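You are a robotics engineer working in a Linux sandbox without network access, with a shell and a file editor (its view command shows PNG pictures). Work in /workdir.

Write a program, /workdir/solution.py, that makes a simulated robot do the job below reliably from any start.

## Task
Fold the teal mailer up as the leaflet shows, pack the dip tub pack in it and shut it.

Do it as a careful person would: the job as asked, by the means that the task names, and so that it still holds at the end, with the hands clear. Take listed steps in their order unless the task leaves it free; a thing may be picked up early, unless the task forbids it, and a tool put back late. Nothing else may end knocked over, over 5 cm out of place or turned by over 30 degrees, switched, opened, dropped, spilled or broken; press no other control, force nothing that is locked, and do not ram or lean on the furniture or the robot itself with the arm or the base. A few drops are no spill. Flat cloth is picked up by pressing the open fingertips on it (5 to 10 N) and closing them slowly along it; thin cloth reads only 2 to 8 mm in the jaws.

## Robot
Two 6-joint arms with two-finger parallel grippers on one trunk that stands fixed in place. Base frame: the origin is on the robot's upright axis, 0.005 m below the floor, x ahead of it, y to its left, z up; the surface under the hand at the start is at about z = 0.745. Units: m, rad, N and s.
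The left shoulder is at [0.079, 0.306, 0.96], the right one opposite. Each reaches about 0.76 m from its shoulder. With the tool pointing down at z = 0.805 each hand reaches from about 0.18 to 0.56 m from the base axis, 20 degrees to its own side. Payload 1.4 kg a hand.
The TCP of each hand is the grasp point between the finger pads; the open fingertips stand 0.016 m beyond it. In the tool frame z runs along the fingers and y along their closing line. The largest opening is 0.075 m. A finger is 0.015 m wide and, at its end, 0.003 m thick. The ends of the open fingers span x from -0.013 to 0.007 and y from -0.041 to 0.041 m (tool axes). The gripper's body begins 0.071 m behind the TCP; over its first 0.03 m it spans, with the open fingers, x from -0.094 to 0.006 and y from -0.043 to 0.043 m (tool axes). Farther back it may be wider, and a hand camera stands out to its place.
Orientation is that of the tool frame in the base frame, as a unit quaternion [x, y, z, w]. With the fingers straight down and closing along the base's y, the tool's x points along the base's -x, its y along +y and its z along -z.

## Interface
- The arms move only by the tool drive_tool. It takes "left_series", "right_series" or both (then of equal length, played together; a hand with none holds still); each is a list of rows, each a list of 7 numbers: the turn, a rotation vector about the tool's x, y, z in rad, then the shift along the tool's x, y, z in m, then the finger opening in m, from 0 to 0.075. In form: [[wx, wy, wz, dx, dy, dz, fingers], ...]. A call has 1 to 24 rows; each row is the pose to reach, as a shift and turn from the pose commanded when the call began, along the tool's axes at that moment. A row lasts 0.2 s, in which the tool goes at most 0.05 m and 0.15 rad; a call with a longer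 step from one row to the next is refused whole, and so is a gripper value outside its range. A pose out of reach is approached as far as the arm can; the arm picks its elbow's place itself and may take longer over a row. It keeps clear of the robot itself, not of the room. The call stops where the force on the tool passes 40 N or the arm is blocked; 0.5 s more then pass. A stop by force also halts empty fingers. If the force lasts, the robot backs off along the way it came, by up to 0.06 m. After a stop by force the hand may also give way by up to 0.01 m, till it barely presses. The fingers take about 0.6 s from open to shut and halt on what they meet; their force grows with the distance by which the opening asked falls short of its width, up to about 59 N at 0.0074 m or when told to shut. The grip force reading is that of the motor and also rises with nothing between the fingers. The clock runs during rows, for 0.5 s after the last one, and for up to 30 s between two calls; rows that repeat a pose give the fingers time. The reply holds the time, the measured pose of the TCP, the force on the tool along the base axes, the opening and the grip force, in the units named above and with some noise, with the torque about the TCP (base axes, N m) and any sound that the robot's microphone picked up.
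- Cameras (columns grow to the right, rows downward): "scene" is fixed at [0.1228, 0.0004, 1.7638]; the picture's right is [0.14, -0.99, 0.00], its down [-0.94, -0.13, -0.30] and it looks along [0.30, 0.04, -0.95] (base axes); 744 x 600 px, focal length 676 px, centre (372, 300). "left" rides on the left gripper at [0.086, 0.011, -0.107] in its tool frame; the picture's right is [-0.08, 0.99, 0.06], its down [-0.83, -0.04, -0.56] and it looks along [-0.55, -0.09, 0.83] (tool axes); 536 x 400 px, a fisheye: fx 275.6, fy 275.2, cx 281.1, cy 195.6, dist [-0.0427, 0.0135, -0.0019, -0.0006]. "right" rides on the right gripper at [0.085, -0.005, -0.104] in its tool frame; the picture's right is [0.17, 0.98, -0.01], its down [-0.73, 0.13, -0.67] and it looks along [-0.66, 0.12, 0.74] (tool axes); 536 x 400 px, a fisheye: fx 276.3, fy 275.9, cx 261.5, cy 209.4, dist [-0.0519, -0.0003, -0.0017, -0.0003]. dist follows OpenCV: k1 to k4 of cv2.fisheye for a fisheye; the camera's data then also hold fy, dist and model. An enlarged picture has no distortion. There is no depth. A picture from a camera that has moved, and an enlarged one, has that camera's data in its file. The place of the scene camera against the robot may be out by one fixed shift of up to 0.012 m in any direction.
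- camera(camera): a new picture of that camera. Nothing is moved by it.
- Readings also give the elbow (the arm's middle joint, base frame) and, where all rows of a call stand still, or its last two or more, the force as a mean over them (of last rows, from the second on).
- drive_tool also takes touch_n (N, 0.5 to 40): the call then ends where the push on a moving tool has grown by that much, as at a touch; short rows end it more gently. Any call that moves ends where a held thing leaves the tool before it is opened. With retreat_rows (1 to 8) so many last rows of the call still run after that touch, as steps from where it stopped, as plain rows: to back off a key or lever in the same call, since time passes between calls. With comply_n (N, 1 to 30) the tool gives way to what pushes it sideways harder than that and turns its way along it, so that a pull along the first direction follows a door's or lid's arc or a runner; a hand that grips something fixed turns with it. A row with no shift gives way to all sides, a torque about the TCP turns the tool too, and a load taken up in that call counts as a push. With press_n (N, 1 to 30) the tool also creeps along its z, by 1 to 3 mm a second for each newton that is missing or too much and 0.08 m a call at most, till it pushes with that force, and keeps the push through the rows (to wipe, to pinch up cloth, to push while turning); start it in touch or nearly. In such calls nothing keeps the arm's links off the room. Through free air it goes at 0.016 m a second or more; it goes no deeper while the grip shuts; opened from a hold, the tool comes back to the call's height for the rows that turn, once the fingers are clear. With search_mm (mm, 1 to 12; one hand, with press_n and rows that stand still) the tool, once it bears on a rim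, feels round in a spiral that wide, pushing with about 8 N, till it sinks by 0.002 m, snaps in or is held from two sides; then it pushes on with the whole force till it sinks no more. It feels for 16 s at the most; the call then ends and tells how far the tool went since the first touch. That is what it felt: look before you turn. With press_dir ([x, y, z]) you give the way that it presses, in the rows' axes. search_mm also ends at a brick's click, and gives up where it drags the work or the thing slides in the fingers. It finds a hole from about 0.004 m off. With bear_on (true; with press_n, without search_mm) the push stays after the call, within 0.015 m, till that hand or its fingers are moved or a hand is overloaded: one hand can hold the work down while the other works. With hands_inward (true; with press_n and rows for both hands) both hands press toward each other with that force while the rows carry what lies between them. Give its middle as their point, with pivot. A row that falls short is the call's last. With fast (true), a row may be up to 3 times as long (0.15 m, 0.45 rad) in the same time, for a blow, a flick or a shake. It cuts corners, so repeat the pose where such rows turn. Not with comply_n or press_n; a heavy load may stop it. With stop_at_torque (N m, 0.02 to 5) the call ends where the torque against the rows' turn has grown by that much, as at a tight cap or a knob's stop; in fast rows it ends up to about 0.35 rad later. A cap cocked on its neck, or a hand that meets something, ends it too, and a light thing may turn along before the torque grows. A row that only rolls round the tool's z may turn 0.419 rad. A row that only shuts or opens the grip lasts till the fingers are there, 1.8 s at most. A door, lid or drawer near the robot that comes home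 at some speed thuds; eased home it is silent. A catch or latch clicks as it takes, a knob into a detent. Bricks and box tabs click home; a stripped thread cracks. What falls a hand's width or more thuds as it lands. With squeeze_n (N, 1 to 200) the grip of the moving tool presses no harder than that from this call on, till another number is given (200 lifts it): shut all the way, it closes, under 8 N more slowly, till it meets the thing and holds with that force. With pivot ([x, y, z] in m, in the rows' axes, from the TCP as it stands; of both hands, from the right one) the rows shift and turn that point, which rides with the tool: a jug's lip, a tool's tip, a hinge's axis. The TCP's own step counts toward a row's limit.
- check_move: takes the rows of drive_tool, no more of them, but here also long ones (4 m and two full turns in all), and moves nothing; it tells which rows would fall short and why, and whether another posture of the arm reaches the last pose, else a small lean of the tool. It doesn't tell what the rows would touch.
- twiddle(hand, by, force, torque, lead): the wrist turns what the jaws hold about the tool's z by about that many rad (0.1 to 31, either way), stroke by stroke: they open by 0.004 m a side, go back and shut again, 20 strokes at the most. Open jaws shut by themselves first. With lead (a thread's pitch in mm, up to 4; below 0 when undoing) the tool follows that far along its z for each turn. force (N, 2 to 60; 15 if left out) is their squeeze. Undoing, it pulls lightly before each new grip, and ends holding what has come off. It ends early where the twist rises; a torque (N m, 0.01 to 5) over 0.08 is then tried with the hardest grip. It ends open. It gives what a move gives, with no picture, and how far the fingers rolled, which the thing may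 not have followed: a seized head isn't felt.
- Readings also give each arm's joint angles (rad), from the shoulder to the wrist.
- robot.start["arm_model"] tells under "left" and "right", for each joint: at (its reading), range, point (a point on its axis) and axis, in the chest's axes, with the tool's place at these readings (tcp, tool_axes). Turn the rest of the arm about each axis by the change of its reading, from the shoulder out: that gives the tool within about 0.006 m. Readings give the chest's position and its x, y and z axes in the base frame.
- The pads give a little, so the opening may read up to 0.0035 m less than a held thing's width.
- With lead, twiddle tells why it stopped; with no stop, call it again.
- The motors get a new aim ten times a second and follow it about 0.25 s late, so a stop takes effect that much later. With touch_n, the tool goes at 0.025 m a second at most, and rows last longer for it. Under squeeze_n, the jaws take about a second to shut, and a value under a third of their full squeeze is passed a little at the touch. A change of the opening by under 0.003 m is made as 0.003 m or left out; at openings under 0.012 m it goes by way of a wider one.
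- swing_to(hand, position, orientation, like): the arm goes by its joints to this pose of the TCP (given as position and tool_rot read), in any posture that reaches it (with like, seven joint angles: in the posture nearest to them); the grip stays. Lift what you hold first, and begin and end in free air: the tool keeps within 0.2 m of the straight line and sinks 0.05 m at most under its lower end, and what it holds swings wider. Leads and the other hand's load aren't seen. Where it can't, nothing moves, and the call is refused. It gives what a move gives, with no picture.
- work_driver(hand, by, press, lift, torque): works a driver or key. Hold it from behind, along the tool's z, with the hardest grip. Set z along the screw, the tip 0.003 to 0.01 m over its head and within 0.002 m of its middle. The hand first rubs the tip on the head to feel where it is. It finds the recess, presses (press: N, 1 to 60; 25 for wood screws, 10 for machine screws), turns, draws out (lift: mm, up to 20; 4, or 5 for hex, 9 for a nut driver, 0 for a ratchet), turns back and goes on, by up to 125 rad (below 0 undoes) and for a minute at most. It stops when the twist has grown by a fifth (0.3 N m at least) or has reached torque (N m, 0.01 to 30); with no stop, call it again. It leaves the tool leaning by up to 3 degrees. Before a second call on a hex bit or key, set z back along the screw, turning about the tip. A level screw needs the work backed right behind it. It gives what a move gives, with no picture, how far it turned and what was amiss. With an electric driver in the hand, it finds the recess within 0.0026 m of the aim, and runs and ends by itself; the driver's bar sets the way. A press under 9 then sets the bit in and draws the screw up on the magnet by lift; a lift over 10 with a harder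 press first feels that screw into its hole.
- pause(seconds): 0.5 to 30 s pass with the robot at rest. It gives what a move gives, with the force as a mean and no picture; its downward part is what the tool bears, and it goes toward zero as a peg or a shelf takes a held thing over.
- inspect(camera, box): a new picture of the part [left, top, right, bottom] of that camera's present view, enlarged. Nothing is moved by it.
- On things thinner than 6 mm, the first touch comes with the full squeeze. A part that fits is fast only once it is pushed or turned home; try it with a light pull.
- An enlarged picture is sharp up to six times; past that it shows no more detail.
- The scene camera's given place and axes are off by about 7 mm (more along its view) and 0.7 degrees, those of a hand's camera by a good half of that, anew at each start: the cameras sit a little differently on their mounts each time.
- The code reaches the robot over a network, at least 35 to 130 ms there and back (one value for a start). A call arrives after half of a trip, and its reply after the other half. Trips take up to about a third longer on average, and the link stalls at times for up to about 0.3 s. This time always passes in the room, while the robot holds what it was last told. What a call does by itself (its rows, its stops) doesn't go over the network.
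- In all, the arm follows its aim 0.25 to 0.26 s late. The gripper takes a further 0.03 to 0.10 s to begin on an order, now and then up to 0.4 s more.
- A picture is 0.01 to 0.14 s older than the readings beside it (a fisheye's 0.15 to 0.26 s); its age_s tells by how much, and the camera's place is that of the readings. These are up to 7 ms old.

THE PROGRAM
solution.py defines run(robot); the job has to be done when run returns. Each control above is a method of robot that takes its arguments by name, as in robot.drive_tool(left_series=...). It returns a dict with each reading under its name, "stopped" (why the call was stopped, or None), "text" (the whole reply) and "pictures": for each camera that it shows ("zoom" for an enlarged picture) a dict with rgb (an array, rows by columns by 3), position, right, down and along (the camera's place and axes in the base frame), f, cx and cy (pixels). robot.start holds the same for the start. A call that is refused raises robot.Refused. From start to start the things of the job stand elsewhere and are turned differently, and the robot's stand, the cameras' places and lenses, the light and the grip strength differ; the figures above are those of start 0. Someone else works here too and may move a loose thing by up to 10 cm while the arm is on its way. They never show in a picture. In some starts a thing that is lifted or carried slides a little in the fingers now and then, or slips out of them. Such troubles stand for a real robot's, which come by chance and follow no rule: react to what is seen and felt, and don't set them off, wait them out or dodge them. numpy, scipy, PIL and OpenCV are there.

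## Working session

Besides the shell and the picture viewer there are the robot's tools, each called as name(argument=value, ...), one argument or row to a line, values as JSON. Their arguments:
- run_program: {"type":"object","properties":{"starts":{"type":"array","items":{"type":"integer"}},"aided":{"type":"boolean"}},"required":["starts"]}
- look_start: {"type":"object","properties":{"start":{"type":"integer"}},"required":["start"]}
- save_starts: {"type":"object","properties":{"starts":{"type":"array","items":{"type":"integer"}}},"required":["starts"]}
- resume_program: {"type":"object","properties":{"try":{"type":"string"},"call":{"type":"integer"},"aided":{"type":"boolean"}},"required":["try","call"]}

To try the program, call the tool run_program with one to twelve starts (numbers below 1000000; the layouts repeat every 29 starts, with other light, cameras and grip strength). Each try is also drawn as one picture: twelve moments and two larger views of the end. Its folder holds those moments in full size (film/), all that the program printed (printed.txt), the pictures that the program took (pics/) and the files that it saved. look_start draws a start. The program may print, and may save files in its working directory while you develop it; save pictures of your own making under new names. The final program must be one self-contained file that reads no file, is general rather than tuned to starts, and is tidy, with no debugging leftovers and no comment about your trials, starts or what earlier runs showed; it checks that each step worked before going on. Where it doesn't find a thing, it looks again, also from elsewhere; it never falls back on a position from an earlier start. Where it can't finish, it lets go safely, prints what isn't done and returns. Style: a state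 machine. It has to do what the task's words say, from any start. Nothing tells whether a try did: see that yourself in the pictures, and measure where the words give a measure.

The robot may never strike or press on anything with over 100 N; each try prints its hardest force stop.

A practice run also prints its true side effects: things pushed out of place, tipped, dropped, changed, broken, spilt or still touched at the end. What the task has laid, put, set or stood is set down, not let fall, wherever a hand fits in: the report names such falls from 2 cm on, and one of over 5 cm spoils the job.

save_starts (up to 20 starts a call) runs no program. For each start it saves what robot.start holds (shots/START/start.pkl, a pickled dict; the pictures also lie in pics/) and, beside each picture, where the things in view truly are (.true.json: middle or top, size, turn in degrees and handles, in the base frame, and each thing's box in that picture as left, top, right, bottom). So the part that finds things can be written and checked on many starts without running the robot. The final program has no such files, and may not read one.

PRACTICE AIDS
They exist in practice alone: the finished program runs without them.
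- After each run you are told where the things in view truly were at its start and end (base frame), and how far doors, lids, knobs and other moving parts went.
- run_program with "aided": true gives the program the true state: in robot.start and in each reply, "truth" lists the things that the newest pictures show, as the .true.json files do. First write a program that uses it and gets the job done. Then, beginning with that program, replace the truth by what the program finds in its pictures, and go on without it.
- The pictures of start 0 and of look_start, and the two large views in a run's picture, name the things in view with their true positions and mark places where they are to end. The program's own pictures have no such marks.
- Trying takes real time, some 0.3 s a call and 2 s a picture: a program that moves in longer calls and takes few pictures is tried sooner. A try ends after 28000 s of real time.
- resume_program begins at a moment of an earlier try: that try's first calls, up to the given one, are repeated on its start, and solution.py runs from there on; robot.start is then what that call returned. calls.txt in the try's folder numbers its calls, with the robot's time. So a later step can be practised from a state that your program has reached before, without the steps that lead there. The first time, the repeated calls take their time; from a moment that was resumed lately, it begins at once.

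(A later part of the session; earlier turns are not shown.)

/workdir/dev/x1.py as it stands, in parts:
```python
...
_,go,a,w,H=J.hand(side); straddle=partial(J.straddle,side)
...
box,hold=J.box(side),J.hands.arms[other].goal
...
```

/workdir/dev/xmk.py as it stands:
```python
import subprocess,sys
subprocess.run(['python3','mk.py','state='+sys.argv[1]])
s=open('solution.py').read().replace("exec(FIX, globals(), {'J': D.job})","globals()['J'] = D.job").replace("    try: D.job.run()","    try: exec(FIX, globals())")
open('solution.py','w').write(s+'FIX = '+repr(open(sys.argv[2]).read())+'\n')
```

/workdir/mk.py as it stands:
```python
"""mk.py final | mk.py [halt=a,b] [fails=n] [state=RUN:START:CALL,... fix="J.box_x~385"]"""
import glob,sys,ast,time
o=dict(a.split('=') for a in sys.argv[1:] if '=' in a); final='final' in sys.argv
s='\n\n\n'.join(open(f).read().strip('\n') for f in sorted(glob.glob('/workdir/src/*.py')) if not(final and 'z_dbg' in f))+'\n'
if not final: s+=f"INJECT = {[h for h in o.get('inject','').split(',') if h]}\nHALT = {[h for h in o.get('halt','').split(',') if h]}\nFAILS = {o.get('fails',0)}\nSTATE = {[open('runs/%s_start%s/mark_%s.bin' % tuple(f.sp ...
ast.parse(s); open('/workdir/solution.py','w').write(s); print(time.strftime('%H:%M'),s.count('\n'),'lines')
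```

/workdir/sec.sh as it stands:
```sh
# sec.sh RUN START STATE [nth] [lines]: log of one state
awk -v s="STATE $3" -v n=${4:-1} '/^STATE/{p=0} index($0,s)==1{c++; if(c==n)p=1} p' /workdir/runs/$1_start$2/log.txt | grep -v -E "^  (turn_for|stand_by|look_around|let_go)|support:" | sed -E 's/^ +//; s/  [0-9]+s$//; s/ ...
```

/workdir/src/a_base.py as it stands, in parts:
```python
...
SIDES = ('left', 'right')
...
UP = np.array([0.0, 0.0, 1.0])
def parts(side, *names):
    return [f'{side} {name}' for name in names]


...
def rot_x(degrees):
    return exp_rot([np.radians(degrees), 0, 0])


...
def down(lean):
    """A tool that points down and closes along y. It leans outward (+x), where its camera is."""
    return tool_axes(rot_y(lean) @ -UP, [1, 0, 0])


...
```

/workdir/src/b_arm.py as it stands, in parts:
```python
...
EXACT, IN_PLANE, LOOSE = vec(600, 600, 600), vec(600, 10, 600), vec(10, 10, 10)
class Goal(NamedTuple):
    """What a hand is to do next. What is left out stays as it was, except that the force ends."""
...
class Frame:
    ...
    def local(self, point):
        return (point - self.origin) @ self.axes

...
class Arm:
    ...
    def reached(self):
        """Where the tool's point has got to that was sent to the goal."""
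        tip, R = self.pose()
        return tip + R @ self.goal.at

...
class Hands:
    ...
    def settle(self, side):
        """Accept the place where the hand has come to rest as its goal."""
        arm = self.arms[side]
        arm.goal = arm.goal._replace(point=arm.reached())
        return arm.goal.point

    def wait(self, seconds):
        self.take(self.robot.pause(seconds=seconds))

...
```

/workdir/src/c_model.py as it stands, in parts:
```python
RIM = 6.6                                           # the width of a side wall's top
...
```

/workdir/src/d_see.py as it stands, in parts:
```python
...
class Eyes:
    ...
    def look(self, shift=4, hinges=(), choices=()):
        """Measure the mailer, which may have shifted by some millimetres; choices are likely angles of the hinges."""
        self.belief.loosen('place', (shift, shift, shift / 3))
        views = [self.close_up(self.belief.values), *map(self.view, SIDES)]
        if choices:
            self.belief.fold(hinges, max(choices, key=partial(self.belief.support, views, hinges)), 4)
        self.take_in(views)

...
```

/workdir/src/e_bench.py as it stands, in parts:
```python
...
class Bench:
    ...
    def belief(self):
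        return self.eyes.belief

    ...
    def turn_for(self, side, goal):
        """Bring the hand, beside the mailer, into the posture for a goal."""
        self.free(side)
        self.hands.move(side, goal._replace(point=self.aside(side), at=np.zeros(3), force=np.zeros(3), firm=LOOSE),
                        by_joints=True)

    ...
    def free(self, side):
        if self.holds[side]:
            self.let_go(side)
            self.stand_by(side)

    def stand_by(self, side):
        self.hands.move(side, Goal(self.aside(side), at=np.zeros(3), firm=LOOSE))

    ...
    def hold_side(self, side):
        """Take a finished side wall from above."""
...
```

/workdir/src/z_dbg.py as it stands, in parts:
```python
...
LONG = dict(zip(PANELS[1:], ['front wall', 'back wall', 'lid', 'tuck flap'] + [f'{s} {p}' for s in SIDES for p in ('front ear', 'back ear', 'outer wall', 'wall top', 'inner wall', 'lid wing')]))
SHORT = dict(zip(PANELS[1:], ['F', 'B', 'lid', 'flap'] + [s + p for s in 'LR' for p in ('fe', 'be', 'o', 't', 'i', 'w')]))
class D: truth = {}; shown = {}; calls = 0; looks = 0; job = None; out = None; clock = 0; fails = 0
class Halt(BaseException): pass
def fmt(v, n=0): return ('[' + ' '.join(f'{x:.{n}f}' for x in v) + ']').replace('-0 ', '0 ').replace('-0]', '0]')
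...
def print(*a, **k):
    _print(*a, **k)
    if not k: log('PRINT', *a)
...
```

resume_program(
  try="097_start236",
  call=499,
  aided=true,
)

```text
start 236: the program ran to its end; ended at 727 s after 67 calls; force stops 0; side effects: tub mailer left side is still touched; tub mailer left inner is still touched; tub mailer flap is still touched; picture: runs/098_start236/film.png
truly, at the start (base frame, m): teal mailer middle [0.312, 0.12, 0.734], turned -111.0 degrees; dip tub pack middle [0.367, -0.157, 0.753], turned 137.0 degrees; teal mailer inside top [0.317, 0.118, 0.735], turned -111.0 degrees; teal mailer left outer wall middle [0.358, 0.24, 0.734], turned to -0.0 degrees (shut 90.0, open 0.0); teal mailer left wall top middle [0.369, 0.269, 0.734], turned to 0.0 degrees (shut 90.0, open 0.0); teal mailer left back ear middle [0.435, 0.204, 0.734], turned to 0.0 degrees (shut 90.0, open 0.0); teal mailer left inner wall middle [0.38, 0.297, 0.734], turned to 0.0 degrees (shut 90.0, open 0.0); teal mailer left front ear middle [0.277, 0.265, 0.734], turned to -0.0 degrees (shut 90.0, open 0.0); teal mailer back wall middle [0.393, 0.089, 0.734], turned to -0.0 degrees (shut 90.0, open 0.0); teal mailer left lid wing middle [0.512, 0.161, 0.734], turned to 0.0 degrees (shut 90.0, open 0.0); teal mailer front wall middle [0.232, 0.15, 0.734], turned to 0.0 degrees (shut 90.0, open 0.0); teal mailer lid middle [0.472, 0.059, 0.734], turned to -0.0 degrees (shut 90.0, open 0.0); mailer leaflet middle [0.679, 0.26, 0.865], turned -86.0 degrees; teal mailer right outer wall middle [0.267, 0.0, 0.734], turned to -0.0 degrees (shut 90.0, open 0.0); teal mailer right back ear middle [0.348, -0.025, 0.734], turned to 0.0 degrees (shut 90.0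, open 0.0); teal mailer tuck flap middle [0.548, 0.03, 0.734], turned to -0.0 degrees (shut 90.0, open 0.0)
truly, at the end (base frame, m): teal mailer middle [0.38, -0.004, 0.734], turned -89.0 degrees; dip tub pack middle [0.547, -0.24, 0.753], turned -180.0 degrees; teal mailer inside top [0.384, -0.004, 0.735], turned -89.0 degrees; teal mailer left inner wall middle [0.379, 0.09, 0.763], turned to 101.2 degrees (shut 90.0, open 0.0); teal mailer left outer wall middle [0.379, 0.097, 0.762], turned to 90.0 degrees (shut 90.0, open 0.0); teal mailer left wall top middle [0.379, 0.093, 0.79], turned to 79.2 degrees (shut 90.0, open 0.0); teal mailer left front ear middle [0.346, 0.093, 0.76], turned to 89.6 degrees (shut 90.0, open 0.0); teal mailer right wall top middle [0.381, -0.102, 0.789], turned to 90.3 degrees (shut 90.0, open 0.0); teal mailer right lid wing middle [0.457, -0.113, 0.845], turned to -1.4 degrees (shut 90.0, open 0.0); teal mailer right inner wall middle [0.381, -0.098, 0.762], turned to 89.0 degrees (shut 90.0, open 0.0); teal mailer right outer wall middle [0.381, -0.105, 0.762], turned to 89.5 degrees (shut 90.0, open 0.0); teal mailer right front ear middle [0.348, -0.102, 0.76], turned to 89.5 degrees (shut 90.0, open 0.0); teal mailer front wall middle [0.321, -0.005, 0.761], turned to 90.2 degrees (shut 90.0, open 0.0); teal mailer left lid wing middle [0.454, 0.106, 0.845], turned to 1.2 degrees (shut 90.0, open 0.0); teal mailer back wall middle [0.44, -0.004, 0.762], turned to 88.3 degrees (shut 90.0, open 0.0); teal mailer lid middle [0.455, -0.003, 0.844], turned to -13.1 degrees (shut 90.0, open 0.0)
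truly, parts that move: teal mailer left outer wall turns from 90 (shut) to 0 (open) degrees: -0 at the start, -0.3 to 90.7 on the way, 90 at the end; teal mailer left wall top turns from 90 (shut) to 0 (open) degrees: 0 at the start, 0 to 99.1 on the way, 79.2 at the end; teal mailer left back ear turns from 90 (shut) to 0 (open) degrees: 0 at the start, -0.2 to 165.3 on the way, 89.6 at the end; teal mailer left inner wall turns from 90 (shut) to 0 (open) degrees: 0 at the start, 0 to 111.4 on the way, 101.2 at the end; teal mailer left front ear turns from 90 (shut) to 0 (open) degrees: -0 at the start, -0 to 166 on the way, 89.6 at the end; teal mailer back wall turns from 90 (shut) to 0 (open) degrees: -0 at the start, -0 to 135.8 on the way, 88.3 at the end; teal mailer left lid wing turns from 90 (shut) to 0 (open) degrees: 0 at the start, 0 to 1.4 on the way, 1.2 at the end; teal mailer front wall turns from 90 (shut) to 0 (open) degrees: 0 at the start, -1.4 to 109.8 on the way, 90.2 at the end
start F90.3 B89.4 Lt79.3 Ro89.6 Rt79.5 Ri99.7 tilt 0 clicks 0
pinched F90.3 B89.4 Lt79.5 Ro89.9 Rt79.3 Ri101.2 tilt 0 clicks 0
open F90.3 B89.4 Lt79.5 Ro89.6 Rt79.3 Ri99.8 tilt 0 clicks 0
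tipped F90.2 B89.4 Lt79.3 Ro89.6 Rt79.3 Ri99.8 tilt 8 clicks 0
light F90.2 B89.4 Lt79.3 Ro90.4 Rt79.4 Ri101.0 tilt 8 clicks 0
F16 F90.2 B89.4 Lt79.3 Ro90.4 Rt79.4 Ri101.0 tilt 8 clicks 0
F22 F90.2 B89.4 Lt79.3 Ro90.4 Rt79.5 Ri100.9 tilt 8 clicks 0
open F90.2 B89.4 Lt79.3 Ro89.6 Rt79.5 Ri99.6 tilt 8 clicks 0
level F90.2 B89.4 Lt79.3 Ro89.6 Rt79.5 Ri99.7 tilt 0 clicks 0
free F90.2 B89.4 Lt79.3 Ro89.6 Rt79.5 Ri99.7 tilt 0 clicks 0
rim5 F90.2 B86.4 Lt79.2 Ro89.6 Rt79.5 Ri99.6 tilt 0 clicks 0
rim15 F90.2 B86.3 Lt79.2 Ro89.6 Rt79.5 Ri99.6 tilt 0 clicks 0
rim25 F90.2 B86.3 Lt79.2 Ro89.6 Rt91.5 Ri89.0 tilt 0 clicks 0
off F90.2 B86.3 Lt79.2 Ro89.5 Rt90.3 Ri89.0 tilt 0 clicks 0
HALT done
```

```bash
cd /workdir
sh sec.sh 091 3 take_stock 2 14 | cut -c1-120; cat > dev/x2.py <<'E'
def show(tag):
    g=lambda h:D.truth.get(LONG[h],{}).get('now',0)
    print(tag,' '.join(f'{SHORT[h]}{g(h):.1f}' for h in ['back','lid',*parts('left','outer','rim','inner'),*parts('right','outer','rim','inner')]),J.hands.clicks,*[fmt(J.box(s).local(J.hands.arms[s].reached()),1)+fmt(J.hands.reply[s+'_force']) for s in SIDES])
a,w,H=J.belief['size']
def on(side,z,force=0): return J.box(side)([a-RIM,-20,z],rot_x(10)@down(0),0,-force*UP,firm=EXACT)
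for s in SIDES: J.turn_for(s,on(s,H))
J.hands.go({s:[on(s,H+25)] for s in SIDES}); J.eyes.look()
J.hands.go({s:[on(s,H+8),on(s,H+2,1)] for s in SIDES},step=4); show('touch')
for s in SIDES: J.hands.settle(s)
for f in (4,8,12,16,20,24,28,4):
    J.hands.go({s:[Goal(force=-f*UP)] for s in SIDES}); show(f'F{f}')
J.hands.go({s:[Goal(),on(s,H+40)] for s in SIDES}); show('off')
J.hands.wait(30); J.hands.go({s:[on(s,H+50)] for s in SIDES}); show('30s')
for s in SIDES: J.stand_by(s)
J.hold_side('right'); show('pinch'); J.free('right'); show('free')
raise Halt('done')
E
python3 dev/xmk.py 097:236:499 dev/x2.py
```

```text
STATE take_stock call 579 t=716 real=1357
LOOK42 ok 167/203 [437 -1 -92] d[1 -4 0] dyaw-1 F:90/90 B:90/88 Rt:75/35 Ri:104/78
PACK scene [592 -233 179] [598 -229 756 0 0]
08:28 2042 lines
```

resume_program(
  try="097_start236",
  call=499,
  aided=true,
)

```text
start 236: the program ran to its end; ended at 672 s after 10 calls; force stops 0; side effects: none; picture: runs/099_start236/film.png
truly, at the start (base frame, m): teal mailer middle [0.312, 0.12, 0.734], turned -111.0 degrees; dip tub pack middle [0.367, -0.157, 0.753], turned 137.0 degrees; teal mailer inside top [0.317, 0.118, 0.735], turned -111.0 degrees; teal mailer left outer wall middle [0.358, 0.24, 0.734], turned to -0.0 degrees (shut 90.0, open 0.0); teal mailer left wall top middle [0.369, 0.269, 0.734], turned to 0.0 degrees (shut 90.0, open 0.0); teal mailer left back ear middle [0.435, 0.204, 0.734], turned to 0.0 degrees (shut 90.0, open 0.0); teal mailer left inner wall middle [0.38, 0.297, 0.734], turned to 0.0 degrees (shut 90.0, open 0.0); teal mailer left front ear middle [0.277, 0.265, 0.734], turned to -0.0 degrees (shut 90.0, open 0.0); teal mailer back wall middle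 [0.393, 0.089, 0.734], turned to -0.0 degrees (shut 90.0, open 0.0); teal mailer left lid wing middle [0.512, 0.161, 0.734], turned to 0.0 degrees (shut 90.0, open 0.0); teal mailer front wall middle [0.232, 0.15, 0.734], turned to 0.0 degrees (shut 90.0, open 0.0); teal mailer lid middle [0.472, 0.059, 0.734], turned to -0.0 degrees (shut 90.0, open 0.0); mailer leaflet middle [0.679, 0.26, 0.865], turned -86.0 degrees; teal mailer right outer wall middle [0.267, 0.0, 0.734], turned to -0.0 degrees (shut 90.0, open 0.0); teal mailer right back ear middle [0.348, -0.025, 0.734], turned to 0.0 degrees (shut 90.0, open 0.0); teal mailer tuck flap middle [0.548, 0.03, 0.734], turned to -0.0 degrees (shut 90.0, open 0.0)
truly, at the end (base frame, m): teal mailer middle [0.39, -0.007, 0.734], turned -90.0 degrees; dip tub pack middle [0.547, -0.24, 0.753], turned -180.0 degrees; teal mailer inside top [0.395, -0.007, 0.735], turned -90.0 degrees; teal mailer left lid wing middle [0.45, 0.103, 0.847], turned to 1.2 degrees (shut 90.0, open 0.0); teal mailer right lid wing middle [0.451, -0.116, 0.847], turned to 0.3 degrees (shut 90.0, open 0.0); teal mailer right wall top middle [0.391, -0.105, 0.79], turned to 79.5 degrees (shut 90.0, open 0.0); teal mailer left wall top middle [0.39, 0.09, 0.79], turned to 79.3 degrees (shut 90.0, open 0.0); teal mailer right outer wall middle [0.391, -0.108, 0.762], turned to 89.6 degrees (shut 90.0, open 0.0); teal mailer left outer wall middle [0.39, 0.094, 0.762], turned to 89.6 degrees (shut 90.0, open 0.0); teal mailer right front ear middle [0.358, -0.105, 0.76], turned to 89.6 degrees (shut 90.0, open 0.0); teal mailer right inner wall middle [0.391, -0.101, 0.763], turned to 99.7 degrees (shut 90.0, open 0.0); teal mailer left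 inner wall middle [0.39, 0.087, 0.763], turned to 99.8 degrees (shut 90.0, open 0.0); teal mailer right back ear middle [0.424, -0.105, 0.76], turned to 89.5 degrees (shut 90.0, open 0.0); teal mailer lid middle [0.451, -0.007, 0.846], turned to -0.4 degrees (shut 90.0, open 0.0); teal mailer tuck flap middle [0.452, -0.007, 0.927], turned to 1.0 degrees (shut 90.0, open 0.0); teal mailer front wall middle [0.332, -0.008, 0.761], turned to 90.3 degrees (shut 90.0, open 0.0)
truly, parts that move: teal mailer left outer wall turns from 90 (shut) to 0 (open) degrees: -0 at the start, -0 to 89.6 on the way, 89.6 at the end; teal mailer left wall top turns from 90 (shut) to 0 (open) degrees: 0 at the start, 0 to 79.3 on the way, 79.3 at the end; teal mailer left back ear turns from 90 (shut) to 0 (open) degrees: 0 at the start, 0 to 89.8 on the way, 89.8 at the end; teal mailer left inner wall turns from 90 (shut) to 0 (open) degrees: 0 at the start, 0 to 99.8 on the way, 99.8 at the end; teal mailer left front ear turns from 90 (shut) to 0 (open) degrees: -0 at the start, -0 to -0 on the way, -0 at the end; teal mailer back wall turns from 90 (shut) to 0 (open) degrees: -0 at the start, -0 to 89.4 on the way, 89.4 at the end; teal mailer left lid wing turns from 90 (shut) to 0 (open) degrees: 0 at the start, 0 to 1.2 on the way, 1.2 at the end; teal mailer front wall turns from 90 (shut) to 0 (open) degrees: 0 at the start, 0 to 90.3 on the way, 90.3 at the end
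y", line 1945, in <lambda>
    old = getattr(cls, f.__name__); setattr(cls, f.__name__, lambda self, *a, **k: f(self, partial(old, self), *a, **k))
                                                                                   ~^^^^^^^^^^^^^^^^^^^^^^^^^^^^^^^^^^^
  File "solution.py", line 1970, in go
    try: old(goals, *a, **k)
         ~~~^^^^^^^^^^^^^^^^
  File "solution.py", line 373, in go
    raise Trouble('the robot is in its own way')
<run_path>.Trouble: the robot is in its own way
```

```bash
cd /workdir && grep -A12 -m1 "FAILED roll_side" runs/091_start3/log.txt | cut -c1-140; cat > dev/x2.py <<'E'
def show(tag):
    g=lambda h:D.truth.get(LONG[h],{}).get('now',0)
    print(tag,' '.join(f'{g(h):.1f}' for h in ['lid',*parts(s,'outer','rim','inner')]),J.hands.clicks,fmt(J.box(s).local(J.hands.arms[s].reached()),1)+fmt(J.hands.reply[s+'_force']))
a,w,H=J.belief['size']
def on(side,z,force=0): return J.box(side)([a-RIM,-20,z],rot_x(10)@down(0),0,-force*UP,firm=EXACT)
for s in SIDES:
  J.turn_for(s,on(s,H))
  J.hands.go({s:[on(s,H+25)]}); J.eyes.look()
  J.hands.go({s:[on(s,H+8),on(s,H+2,1)]},step=4); show('touch')
  J.hands.settle(s)
  for f in (4,8,12,16,20,24,28,4):
    J.hands.go({s:[Goal(force=-f*UP)]}); show(f'F{f}')
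  J.hands.go({s:[Goal(),on(s,H+40)]}); show('off')
  J.stand_by(s)
J.hands.wait(30)
J.hold_side(s); show('pinch'); J.free(s); show('free')
raise Halt('done')
E
python3 dev/xmk.py 097:236:499 dev/x2.py
```

```text
FAILED roll_side_right
STATE take_stock call 579 t=716 real=1357
  let_go:925 r[99 -35 76] e[0 1 0] F[0 0 -1] g38.9 Ro=55 Rt=35 Ri=80 
  stand_by:933 r[261 -25 130] e[1 1 0] F[0 0 1] g38.9 lid=-1 Ro=52 
  let_go:925 l[98 -37 83] e[0 2 1] F[0 -1 2] g38.5 
  stand_by:933 l[260 -33 128] e[1 1 -2] F[0 -2 3] g38.5 
  look_around:937 l[444 -113 226] e[-4 -4 1] F[0 1 0] g38.5 r[450 -101 225] e[-1 -1 1] F[0 0 0] g38.9 
  LOOK42 look_around:939 ok 167/203 [437 -1 -92] d[1 -4 0] dyaw-1 F:90/90 B:90/88 Rt:75/35 Ri:104/78  1s
  PACK scene [592 -233 179] [598 -229 756 0 0]
STATE roll_side_right call 593 t=733 real=1386
  turn_for:908 l[259 -37 130] e[0 0 0] F[0 0 0] g35.6 
  LOOK43 hold_side:982 ok 260/289 [437 -1 -92] d[1 -4 0] dyaw-1 F:90/90 B:90/88 Rt:77/35 Ri:21/78  1s
  hold_side:983 l[97 0 88] e[0 0 -1] F[0 -1 2] g35.6 
08:29 2042 lines
```

resume_program(
  try="097_start236",
  call=499,
  aided=true,
)

```text
start 236: the program ran to its end; ended at 767 s after 80 calls; force stops 0; side effects: none; picture: runs/100_start236/film.png
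truly, at the start (base frame, m): teal mailer middle [0.312, 0.12, 0.734], turned -111.0 degrees; dip tub pack middle [0.367, -0.157, 0.753], turned 137.0 degrees; teal mailer inside top [0.317, 0.118, 0.735], turned -111.0 degrees; teal mailer left outer wall middle [0.358, 0.24, 0.734], turned to -0.0 degrees (shut 90.0, open 0.0); teal mailer left wall top middle [0.369, 0.269, 0.734], turned to 0.0 degrees (shut 90.0, open 0.0); teal mailer left back ear middle [0.435, 0.204, 0.734], turned to 0.0 degrees (shut 90.0, open 0.0); teal mailer left inner wall middle [0.38, 0.297, 0.734], turned to 0.0 degrees (shut 90.0, open 0.0); teal mailer left front ear middle [0.277, 0.265, 0.734], turned to -0.0 degrees (shut 90.0, open 0.0); teal mailer back wall middle [0.393, 0.089, 0.734], turned to -0.0 degrees (shut 90.0, open 0.0); teal mailer left lid wing middle [0.512, 0.161, 0.734], turned to 0.0 degrees (shut 90.0, open 0.0); teal mailer front wall middle [0.232, 0.15, 0.734], turned to 0.0 degrees (shut 90.0, open 0.0); teal mailer lid middle [0.472, 0.059, 0.734], turned to -0.0 degrees (shut 90.0, open 0.0); mailer leaflet middle [0.679, 0.26, 0.865], turned -86.0 degrees; teal mailer right outer wall middle [0.267, 0.0, 0.734], turned to -0.0 degrees (shut 90.0, open 0.0); teal mailer right back ear middle [0.348, -0.025, 0.734], turned to 0.0 degrees (shut 90.0, open 0.0); teal mailer tuck flap middle [0.548, 0.03, 0.734], turned to -0.0 degrees (shut 90.0, open 0.0)
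truly, at the end (base frame, m): teal mailer middle [0.378, -0.004, 0.734], turned -90.0 degrees; dip tub pack middle [0.547, -0.24, 0.753], turned -180.0 degrees; teal mailer inside top [0.383, -0.004, 0.735], turned -90.0 degrees; teal mailer left lid wing middle [0.438, 0.106, 0.847], turned to 1.2 degrees (shut 90.0, open 0.0); teal mailer left wall top middle [0.378, 0.094, 0.789], turned to 89.3 degrees (shut 90.0, open 0.0); teal mailer right lid wing middle [0.439, -0.113, 0.847], turned to 0.3 degrees (shut 90.0, open 0.0); teal mailer right wall top middle [0.378, -0.101, 0.789], turned to 88.2 degrees (shut 90.0, open 0.0); teal mailer left outer wall middle [0.378, 0.097, 0.762], turned to 89.5 degrees (shut 90.0, open 0.0); teal mailer left inner wall middle [0.378, 0.09, 0.762], turned to 90.0 degrees (shut 90.0, open 0.0); teal mailer right front ear middle [0.345, -0.101, 0.76], turned to 89.5 degrees (shut 90.0, open 0.0); teal mailer right outer wall middle [0.378, -0.105, 0.762], turned to 89.5 degrees (shut 90.0, open 0.0); teal mailer lid middle [0.439, -0.004, 0.846], turned to -0.4 degrees (shut 90.0, open 0.0); teal mailer tuck flap middle [0.439, -0.004, 0.927], turned to 1.0 degrees (shut 90.0, open 0.0); teal mailer front wall middle [0.32, -0.004, 0.761], turned to 90.3 degrees (shut 90.0, open 0.0); teal mailer back wall middle [0.437, -0.004, 0.762], turned to 89.5 degrees (shut 90.0, open 0.0); mailer leaflet middle [0.681, 0.26, 0.865], turned -86.0 degrees
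truly, parts that move: teal mailer left outer wall turns from 90 (shut) to 0 (open) degrees: -0 at the start, -0 to 89.6 on the way, 89.5 at the end; teal mailer left wall top turns from 90 (shut) to 0 (open) degrees: 0 at the start, 0 to 90.5 on the way, 89.3 at the end; teal mailer left back ear turns from 90 (shut) to 0 (open) degrees: 0 at the start, 0 to 89.8 on the way, 89.5 at the end; teal mailer left inner wall turns from 90 (shut) to 0 (open) degrees: 0 at the start, 0 to 99.8 on the way, 90 at the end; teal mailer left front ear turns from 90 (shut) to 0 (open) degrees: -0 at the start, -0 to -0 on the way, -0 at the end; teal mailer back wall turns from 90 (shut) to 0 (open) degrees: -0 at the start, -0 to 89.5 on the way, 89.5 at the end; teal mailer left lid wing turns from 90 (shut) to 0 (open) degrees: 0 at the start, 0 to 1.2 on the way, 1.2 at the end; teal mailer front wall turns from 90 (shut) to 0 (open) degrees: 0 at the start, 0 to 90.3 on the way, 90.3 at the end
touch -0.4 89.6 79.3 99.8 0 [93.9 -20.2 59.0][-1 0 3]
F4 -0.4 89.6 79.3 99.8 0 [94.4 -20.8 58.6][0 -2 7]
F8 -0.4 89.6 79.3 99.8 0 [94.0 -21.2 58.4][0 -2 10]
F12 -0.4 89.5 82.7 96.5 0 [94.1 -21.2 57.5][0 -2 14]
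F16 -0.4 89.6 86.0 94.3 0 [93.6 -21.2 57.3][1 -4 13]
F20 -0.4 89.5 90.5 90.0 0 [94.0 -21.5 56.3][-2 -2 19]
F24 -0.4 89.5 90.5 89.9 0 [93.7 -21.7 56.2][1 -2 18]
F28 -0.4 89.5 90.5 89.9 0 [94.3 -22.3 55.7][1 -2 22]
F4 -0.4 89.5 90.5 89.9 0 [93.3 -20.0 58.6][1 -1 0]
off -0.4 89.5 89.3 90.0 0 [92.6 -17.4 97.5][0 0 -2]
touch -0.4 89.6 79.5 99.7 0 [92.6 -20.4 58.9][0 0 4]
F4 -0.4 89.6 79.5 99.7 0 [92.8 -21.8 58.2][-2 -2 4]
F8 -0.4 89.6 79.5 99.7 0 [93.8 -21.3 57.9][0 -1 4]
F12 -0.4 89.7 79.5 99.7 0 [93.3 -21.2 57.9][0 1 6]
F16 -0.4 89.7 79.5 99.7 0 [93.3 -21.1 57.9][1 0 10]
F20 -0.4 89.6 86.5 94.0 0 [93.8 -21.1 56.5][-1 0 14]
F24 -0.4 89.6 89.1 91.4 0 [92.4 -23.8 55.6][1 -1 16]
F28 -0.4 89.6 90.3 90.1 0 [94.1 -23.0 54.9][0 0 20]
F4 -0.4 89.5 90.0 90.1 0 [94.3 -20.6 57.6][0 0 -1]
off -0.4 89.5 89.2 90.1 0 [93.3 -17.5 97.0][-1 1 0]
pinch -0.4 90.0 89.5 90.1 0 [97.1 1.5 24.4][3 2 3]
free -0.4 89.5 88.2 90.1 0 [260.5 -30.2 129.2][-1 1 -3]
HALT done
```

```bash
cd /workdir && wc -l src/* && cat src/g_sides.py
```

```text
    94 src/a_base.py
   332 src/b_arm.py
   115 src/c_model.py
   390 src/d_see.py
   160 src/e_bench.py
   206 src/f_blank.py
   179 src/g_sides.py
   117 src/h_pack.py
   175 src/i_lid.py
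   139 src/j_job.py
   129 src/z_dbg.py
  2036 total


class SideSteps(Bench):
    """The ears and the rolled side walls."""

    def fold_ear(self, side, wall):
        """Sweep an ear far into the box with a fingertip, so that it springs back to a right angle."""
        _, go, a, w, H = self.hand(side)
        k = 1 if wall == 'back' else -1
        heights, radii = {'back': ((27, 28, 22), (28, 27, 33)), 'front': ((H - 22,) * 3, (28, 33, 38))}[wall]
        headings = {'back': ((0, 60, 140), (5, 22, 45)), 'front': ((0, 90, 140), (50, 25, 15))}[wall]
        push = {'back': vec(0.2, -1.3, -0.3), 'front': vec(0.4, 1.4, 0)}[wall]

        def sweep(angle, force=0, radius=None, height=None, off=0):
            R, stages = rot_z(-k * angle), (30, 90, 150)
            lean = np.interp(angle, stages, (1, 1, 0.6)) * (90 - self.belief[wall])
            radius, height = radius or np.interp(angle, stages, radii), height or np.interp(angle, stages, heights)
            point = vec(a - 3, k * w, 0) + rot_x(-k * lean) @ R @ (radius, (6.5 + off) * k, height)
            axes = aim(np.interp(angle, *headings), np.interp(angle, (90, 130), (41.5 - 3.5 * k, 45)))
            return self.box(side)(point, axes, 0, force * R @ push, BALL)

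        self.require(self.belief['back'] > 52, 'the back wall does not stand')
        self.hold_front(OTHER[side])
        self.turn_for(side, sweep(0))
        self.eyes.look()
        off = {'back': 20, 'front': 10}[wall]
        go(sweep(0, 0, w + 20, 52, off), sweep(0, 0, 30, H - 20, off))
        go(*[sweep(angle, 0.5) for angle in (0, 30, 60, 90)], sweep(115, 1.2), sweep(135, 1.2), step=8)
        if self.hands.arms[side].lag()[2] < 6:
            self.hands.follow(side, [sweep(156, 1.2)], 2, step=8)
        self.hands.wait(8)
        go(*[sweep(angle) for angle in (135, 110, 85)], step=4)
        go(sweep(70), sweep(60, radius=70, height=H + 20), step=15)
        self.stand_by(side)
        self.belief.fold(f'{side} {wall} ear', 95, 6)
        self.eyes.look()

    def raise_strip(self, side):
        """Tip the box to get a finger under a side strip, and crease the strip so that it stays off the table."""
        _, go, a, w, H = self.hand(side)
        other, length = OTHER[side], 2 * H + RIM
        self.hold_front(other)
        self.turn_for(side, self.under(side, 0, 0))
        self.eyes.look()
        box, hold = self.box(side), self.hands.arms[other].goal
        go(box([a + length + 30, -20, 60], aim(15, 35)), box([a + length + 14, -20, 6]))
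        self.hands.move(other, Goal(), Goal(hold.point + 35 * UP), step=10)
        go(box([a + length - 15, -20, 5]), step=8)
        self.hands.move(other, Goal(hold.point), hold, step=10)
        go(*[self.under(side, angle, 2 * H - 9 - angle / 10, -20) for angle in (12, 30, 50, 62)], step=10)
        way_out = (45, -14), (15, -12), (15, 25), (40, 35)
        go(*[self.under(side, angle, 2 * H + out, -20) for angle, out in way_out], step=12)
        self.belief.fold(f'{side} outer', 24, 6)
        self.eyes.look()

    def under(self, side, angle, radius, v=0, dip=35):
        """The goal with a fingertip under a side strip that stands at that angle."""
        point = vec(self.belief['size'][0], v, 0) + rot_y(-angle) @ (radius, 0, -4)
        return self.box(side)(point, aim(15, dip), 0)

    def comb_ears(self, side):
        """Stroke the back ear down with the flat of the fingers till they lie on the front ear too."""
        _, go, a, w, H = self.hand(side)
        spot = vec(0, 18.5 - w, 0.705 * H + (0.295 * H - 3.5) * 28 / (w - 4.5))

        def lay(angle, up=0, rub=0, press=0):
            arm = rot_x(angle - 90) @ spot
            point = arm + (a - np.interp(angle, (60, 90), (2, 8)), w - 17.5, 7 + up)
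            force = rub * (rot_x(155) @ unit(arm) - (0.3, 0, 0)) - press * vec(0.15, 0, 1)
            return self.box(side)(point, aim(22, 27, -8), 0, force, vec(-11.5, 0, -28), EXACT)

        self.hold_front(OTHER[side])
        self.turn_for(side, lay(90))
        slip = 2
        for _ in range(4):
            self.eyes.look()
            start = self.belief['back'] - slip
            go(lay(start, 25))
            go(lay(start, 5), lay(start, press=2), *[lay(angle, rub=3) for angle in np.linspace(start, 90, 5)[1:]],
               lay(90, press=4), step=4)
            self.holds[side] = 'ears'
            self.belief.fold('back', 86, 8)
            self.eyes.look()
            if 84.5 < self.belief['back'] < 89.7:
                return
            slip += 88 - self.belief['back']
            go(lay(90), lay(80, 25))
            self.belief.fold('back', 75, 8)
        raise Trouble('the back wall does not come upright')

    def hold_ears(self, side):
        """Pinch both ears of a side where they meet, which keeps the front and back walls upright."""
        def grip(z):
            return self.box(side)([a - 3, 0, z], rot_x(30) @ aim(0, 90), 45, at=vec(-8, 0, -25), firm=IN_PLANE)

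        _, go, a, w, H = self.hand(side)
        self.comb_ears(OTHER[side])
        self.turn_for(side, grip(H))
        self.eyes.look()
        go(grip(H + 45))
        go(grip(35), step=10)
        self.pinch(side, 'ears')
        self.bear_down(side)

    def is_curled(self, side):
        return self.belief[f'{side} rim'] + self.belief[f'{side} inner'] > 45

    def straddle(self, side, z, gap, dip=90, force=0, out=0):
        """The goal with a finger on each face of a side wall."""
        axes, point = rot_x(40) @ aim(0, dip), (self.belief['size'][0] + 1.5 + out, 0, z)
        return self.box(side)(point, axes, gap, -force * UP, finger(axes, (1, 0, 0), gap), IN_PLANE)

    def roll_side(self, side):
        """Roll a side strip over the ears, squeeze the doubled wall and press its tabs into the floor."""
        _, go, a, w, H = self.hand(side)
        other, straddle = OTHER[side], partial(self.straddle, side)
        if other in self.locked:
            self.hold_side(other)
        elif self.is_curled(side):
            self.comb_ears(other)
        else:
            self.hold_ears(other)
        self.turn_for(side, self.under(side, 0, 0))
        self.eyes.look()
        self.curl_strip(side)
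        self.belief.fold(parts(side, 'front ear', 'back ear'), 92, 0.5)
        for squeeze in (9, 15, 18):
            go(straddle(H - 38, 18), straddle(H - 38, 18), straddle(H - 40, 32), squeeze_n=200)
            self.hands.follow(side, [straddle(H - 41, 30, force=3)], 8, step=5)
            go(*[straddle(H - 41, gap, 92) for gap in (22, 16, 10, 0, 0, 0)])
            if self.hands.arms[side].gap < 12:
                self.belief.fold(parts(side, 'outer', 'rim', 'inner'), (90, 75, 104), 5)
                self.press_tabs(side, squeeze)
            if self.hands.clicks:
                break
        self.require(self.hands.clicks, f'the tabs of the {side} wall do not click')
        self.locked.add(side)
        self.holds[side], self.hands.clicks = 'side wall', 0
        self.belief.fold(parts(side, 'front ear', 'back ear', 'outer', 'rim', 'inner'), (90, 90, 90, 80, 100), 0.5)
        self.belief.fold(BOTH_WALLS, (89.5, 90), 0.05)
        self.bear_down(side)

    def curl_strip(self, side):
        """Stand a side strip up and lead its far half round and down into the box with open jaws."""
        box, go, a, w, H = self.hand(side)
        under, straddle = partial(self.under, side), partial(self.straddle, side)

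        def curl(angle, gap, dip, force=0, outer=90, off=0):
            axes, R = rot_x(40) @ aim(0, dip), rot_y(90 - outer - angle)
            point = vec(a, 0, 0) + rot_y(90 - outer) @ (-3 * min(1, angle / 90), 0, H) + R @ (3 + off, 0, 30)
            return box(point, axes, gap, R @ (-force, 0, 0), finger(axes, (-1, 0, 0), gap), IN_PLANE)

        outer, rim, inner = (self.belief[hinge] for hinge in parts(side, 'outer', 'rim', 'inner'))
        if rim + inner > 145:
            go(straddle(H + 30, 55, out=14))
            go(straddle(H - 25, 55, out=14), straddle(H - 38, 32), step=8)
            return
        if self.is_curled(side):
            go(curl(rim + inner, 55, 45, outer=outer, off=45))
            go(curl(rim + inner, 55, 45, outer=outer, off=3), curl(92, 48, 55, outer=70, off=2), step=8)
        else:
            go(under(8, 2 * H + 25, -20))
            go(under(12, 2 * H - 10, -20), under(30, 2 * H - 12, -13), under(50, 2 * H - 14, -7),
               under(70, H + 36, 0, 42), curl(-20, 15, 50), curl(0, 30, 55, 1), step=8)
            go(curl(30, 40, 60, 2), curl(60, 40, 65, 2), step=6)
        self.belief.fold(parts(side, 'outer', 'rim', 'inner'), (48, 57, 58), 5)
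        go(curl(90, 40, 68, 2), curl(112, 36, 75, 2), curl(135, 30, 82, 2), step=6)
        go(straddle(H - 32, 28, 88, 2), straddle(H - 40, 28, 90, 2), step=5)

    def press_tabs(self, side, squeeze):
        """Take the doubled wall higher up and slide down it with a light grip till both tabs have clicked."""
        go, point = partial(self.hands.move, side), self.hands.settle(side)
        go(Goal(gap=16), Goal(), Goal(point + (26 - self.box().local(point)[2]) * UP), step=6)
        go(Goal(gap=0), Goal(), Goal())
        go(Goal(), Goal(), squeeze_n=squeeze)
        for force in (16, 22, 26, 30):
            go(Goal(force=-force * UP))
            if self.hands.clicks > 1 or self.box().local(self.hands.settle(side))[2] < 6:
                break
```

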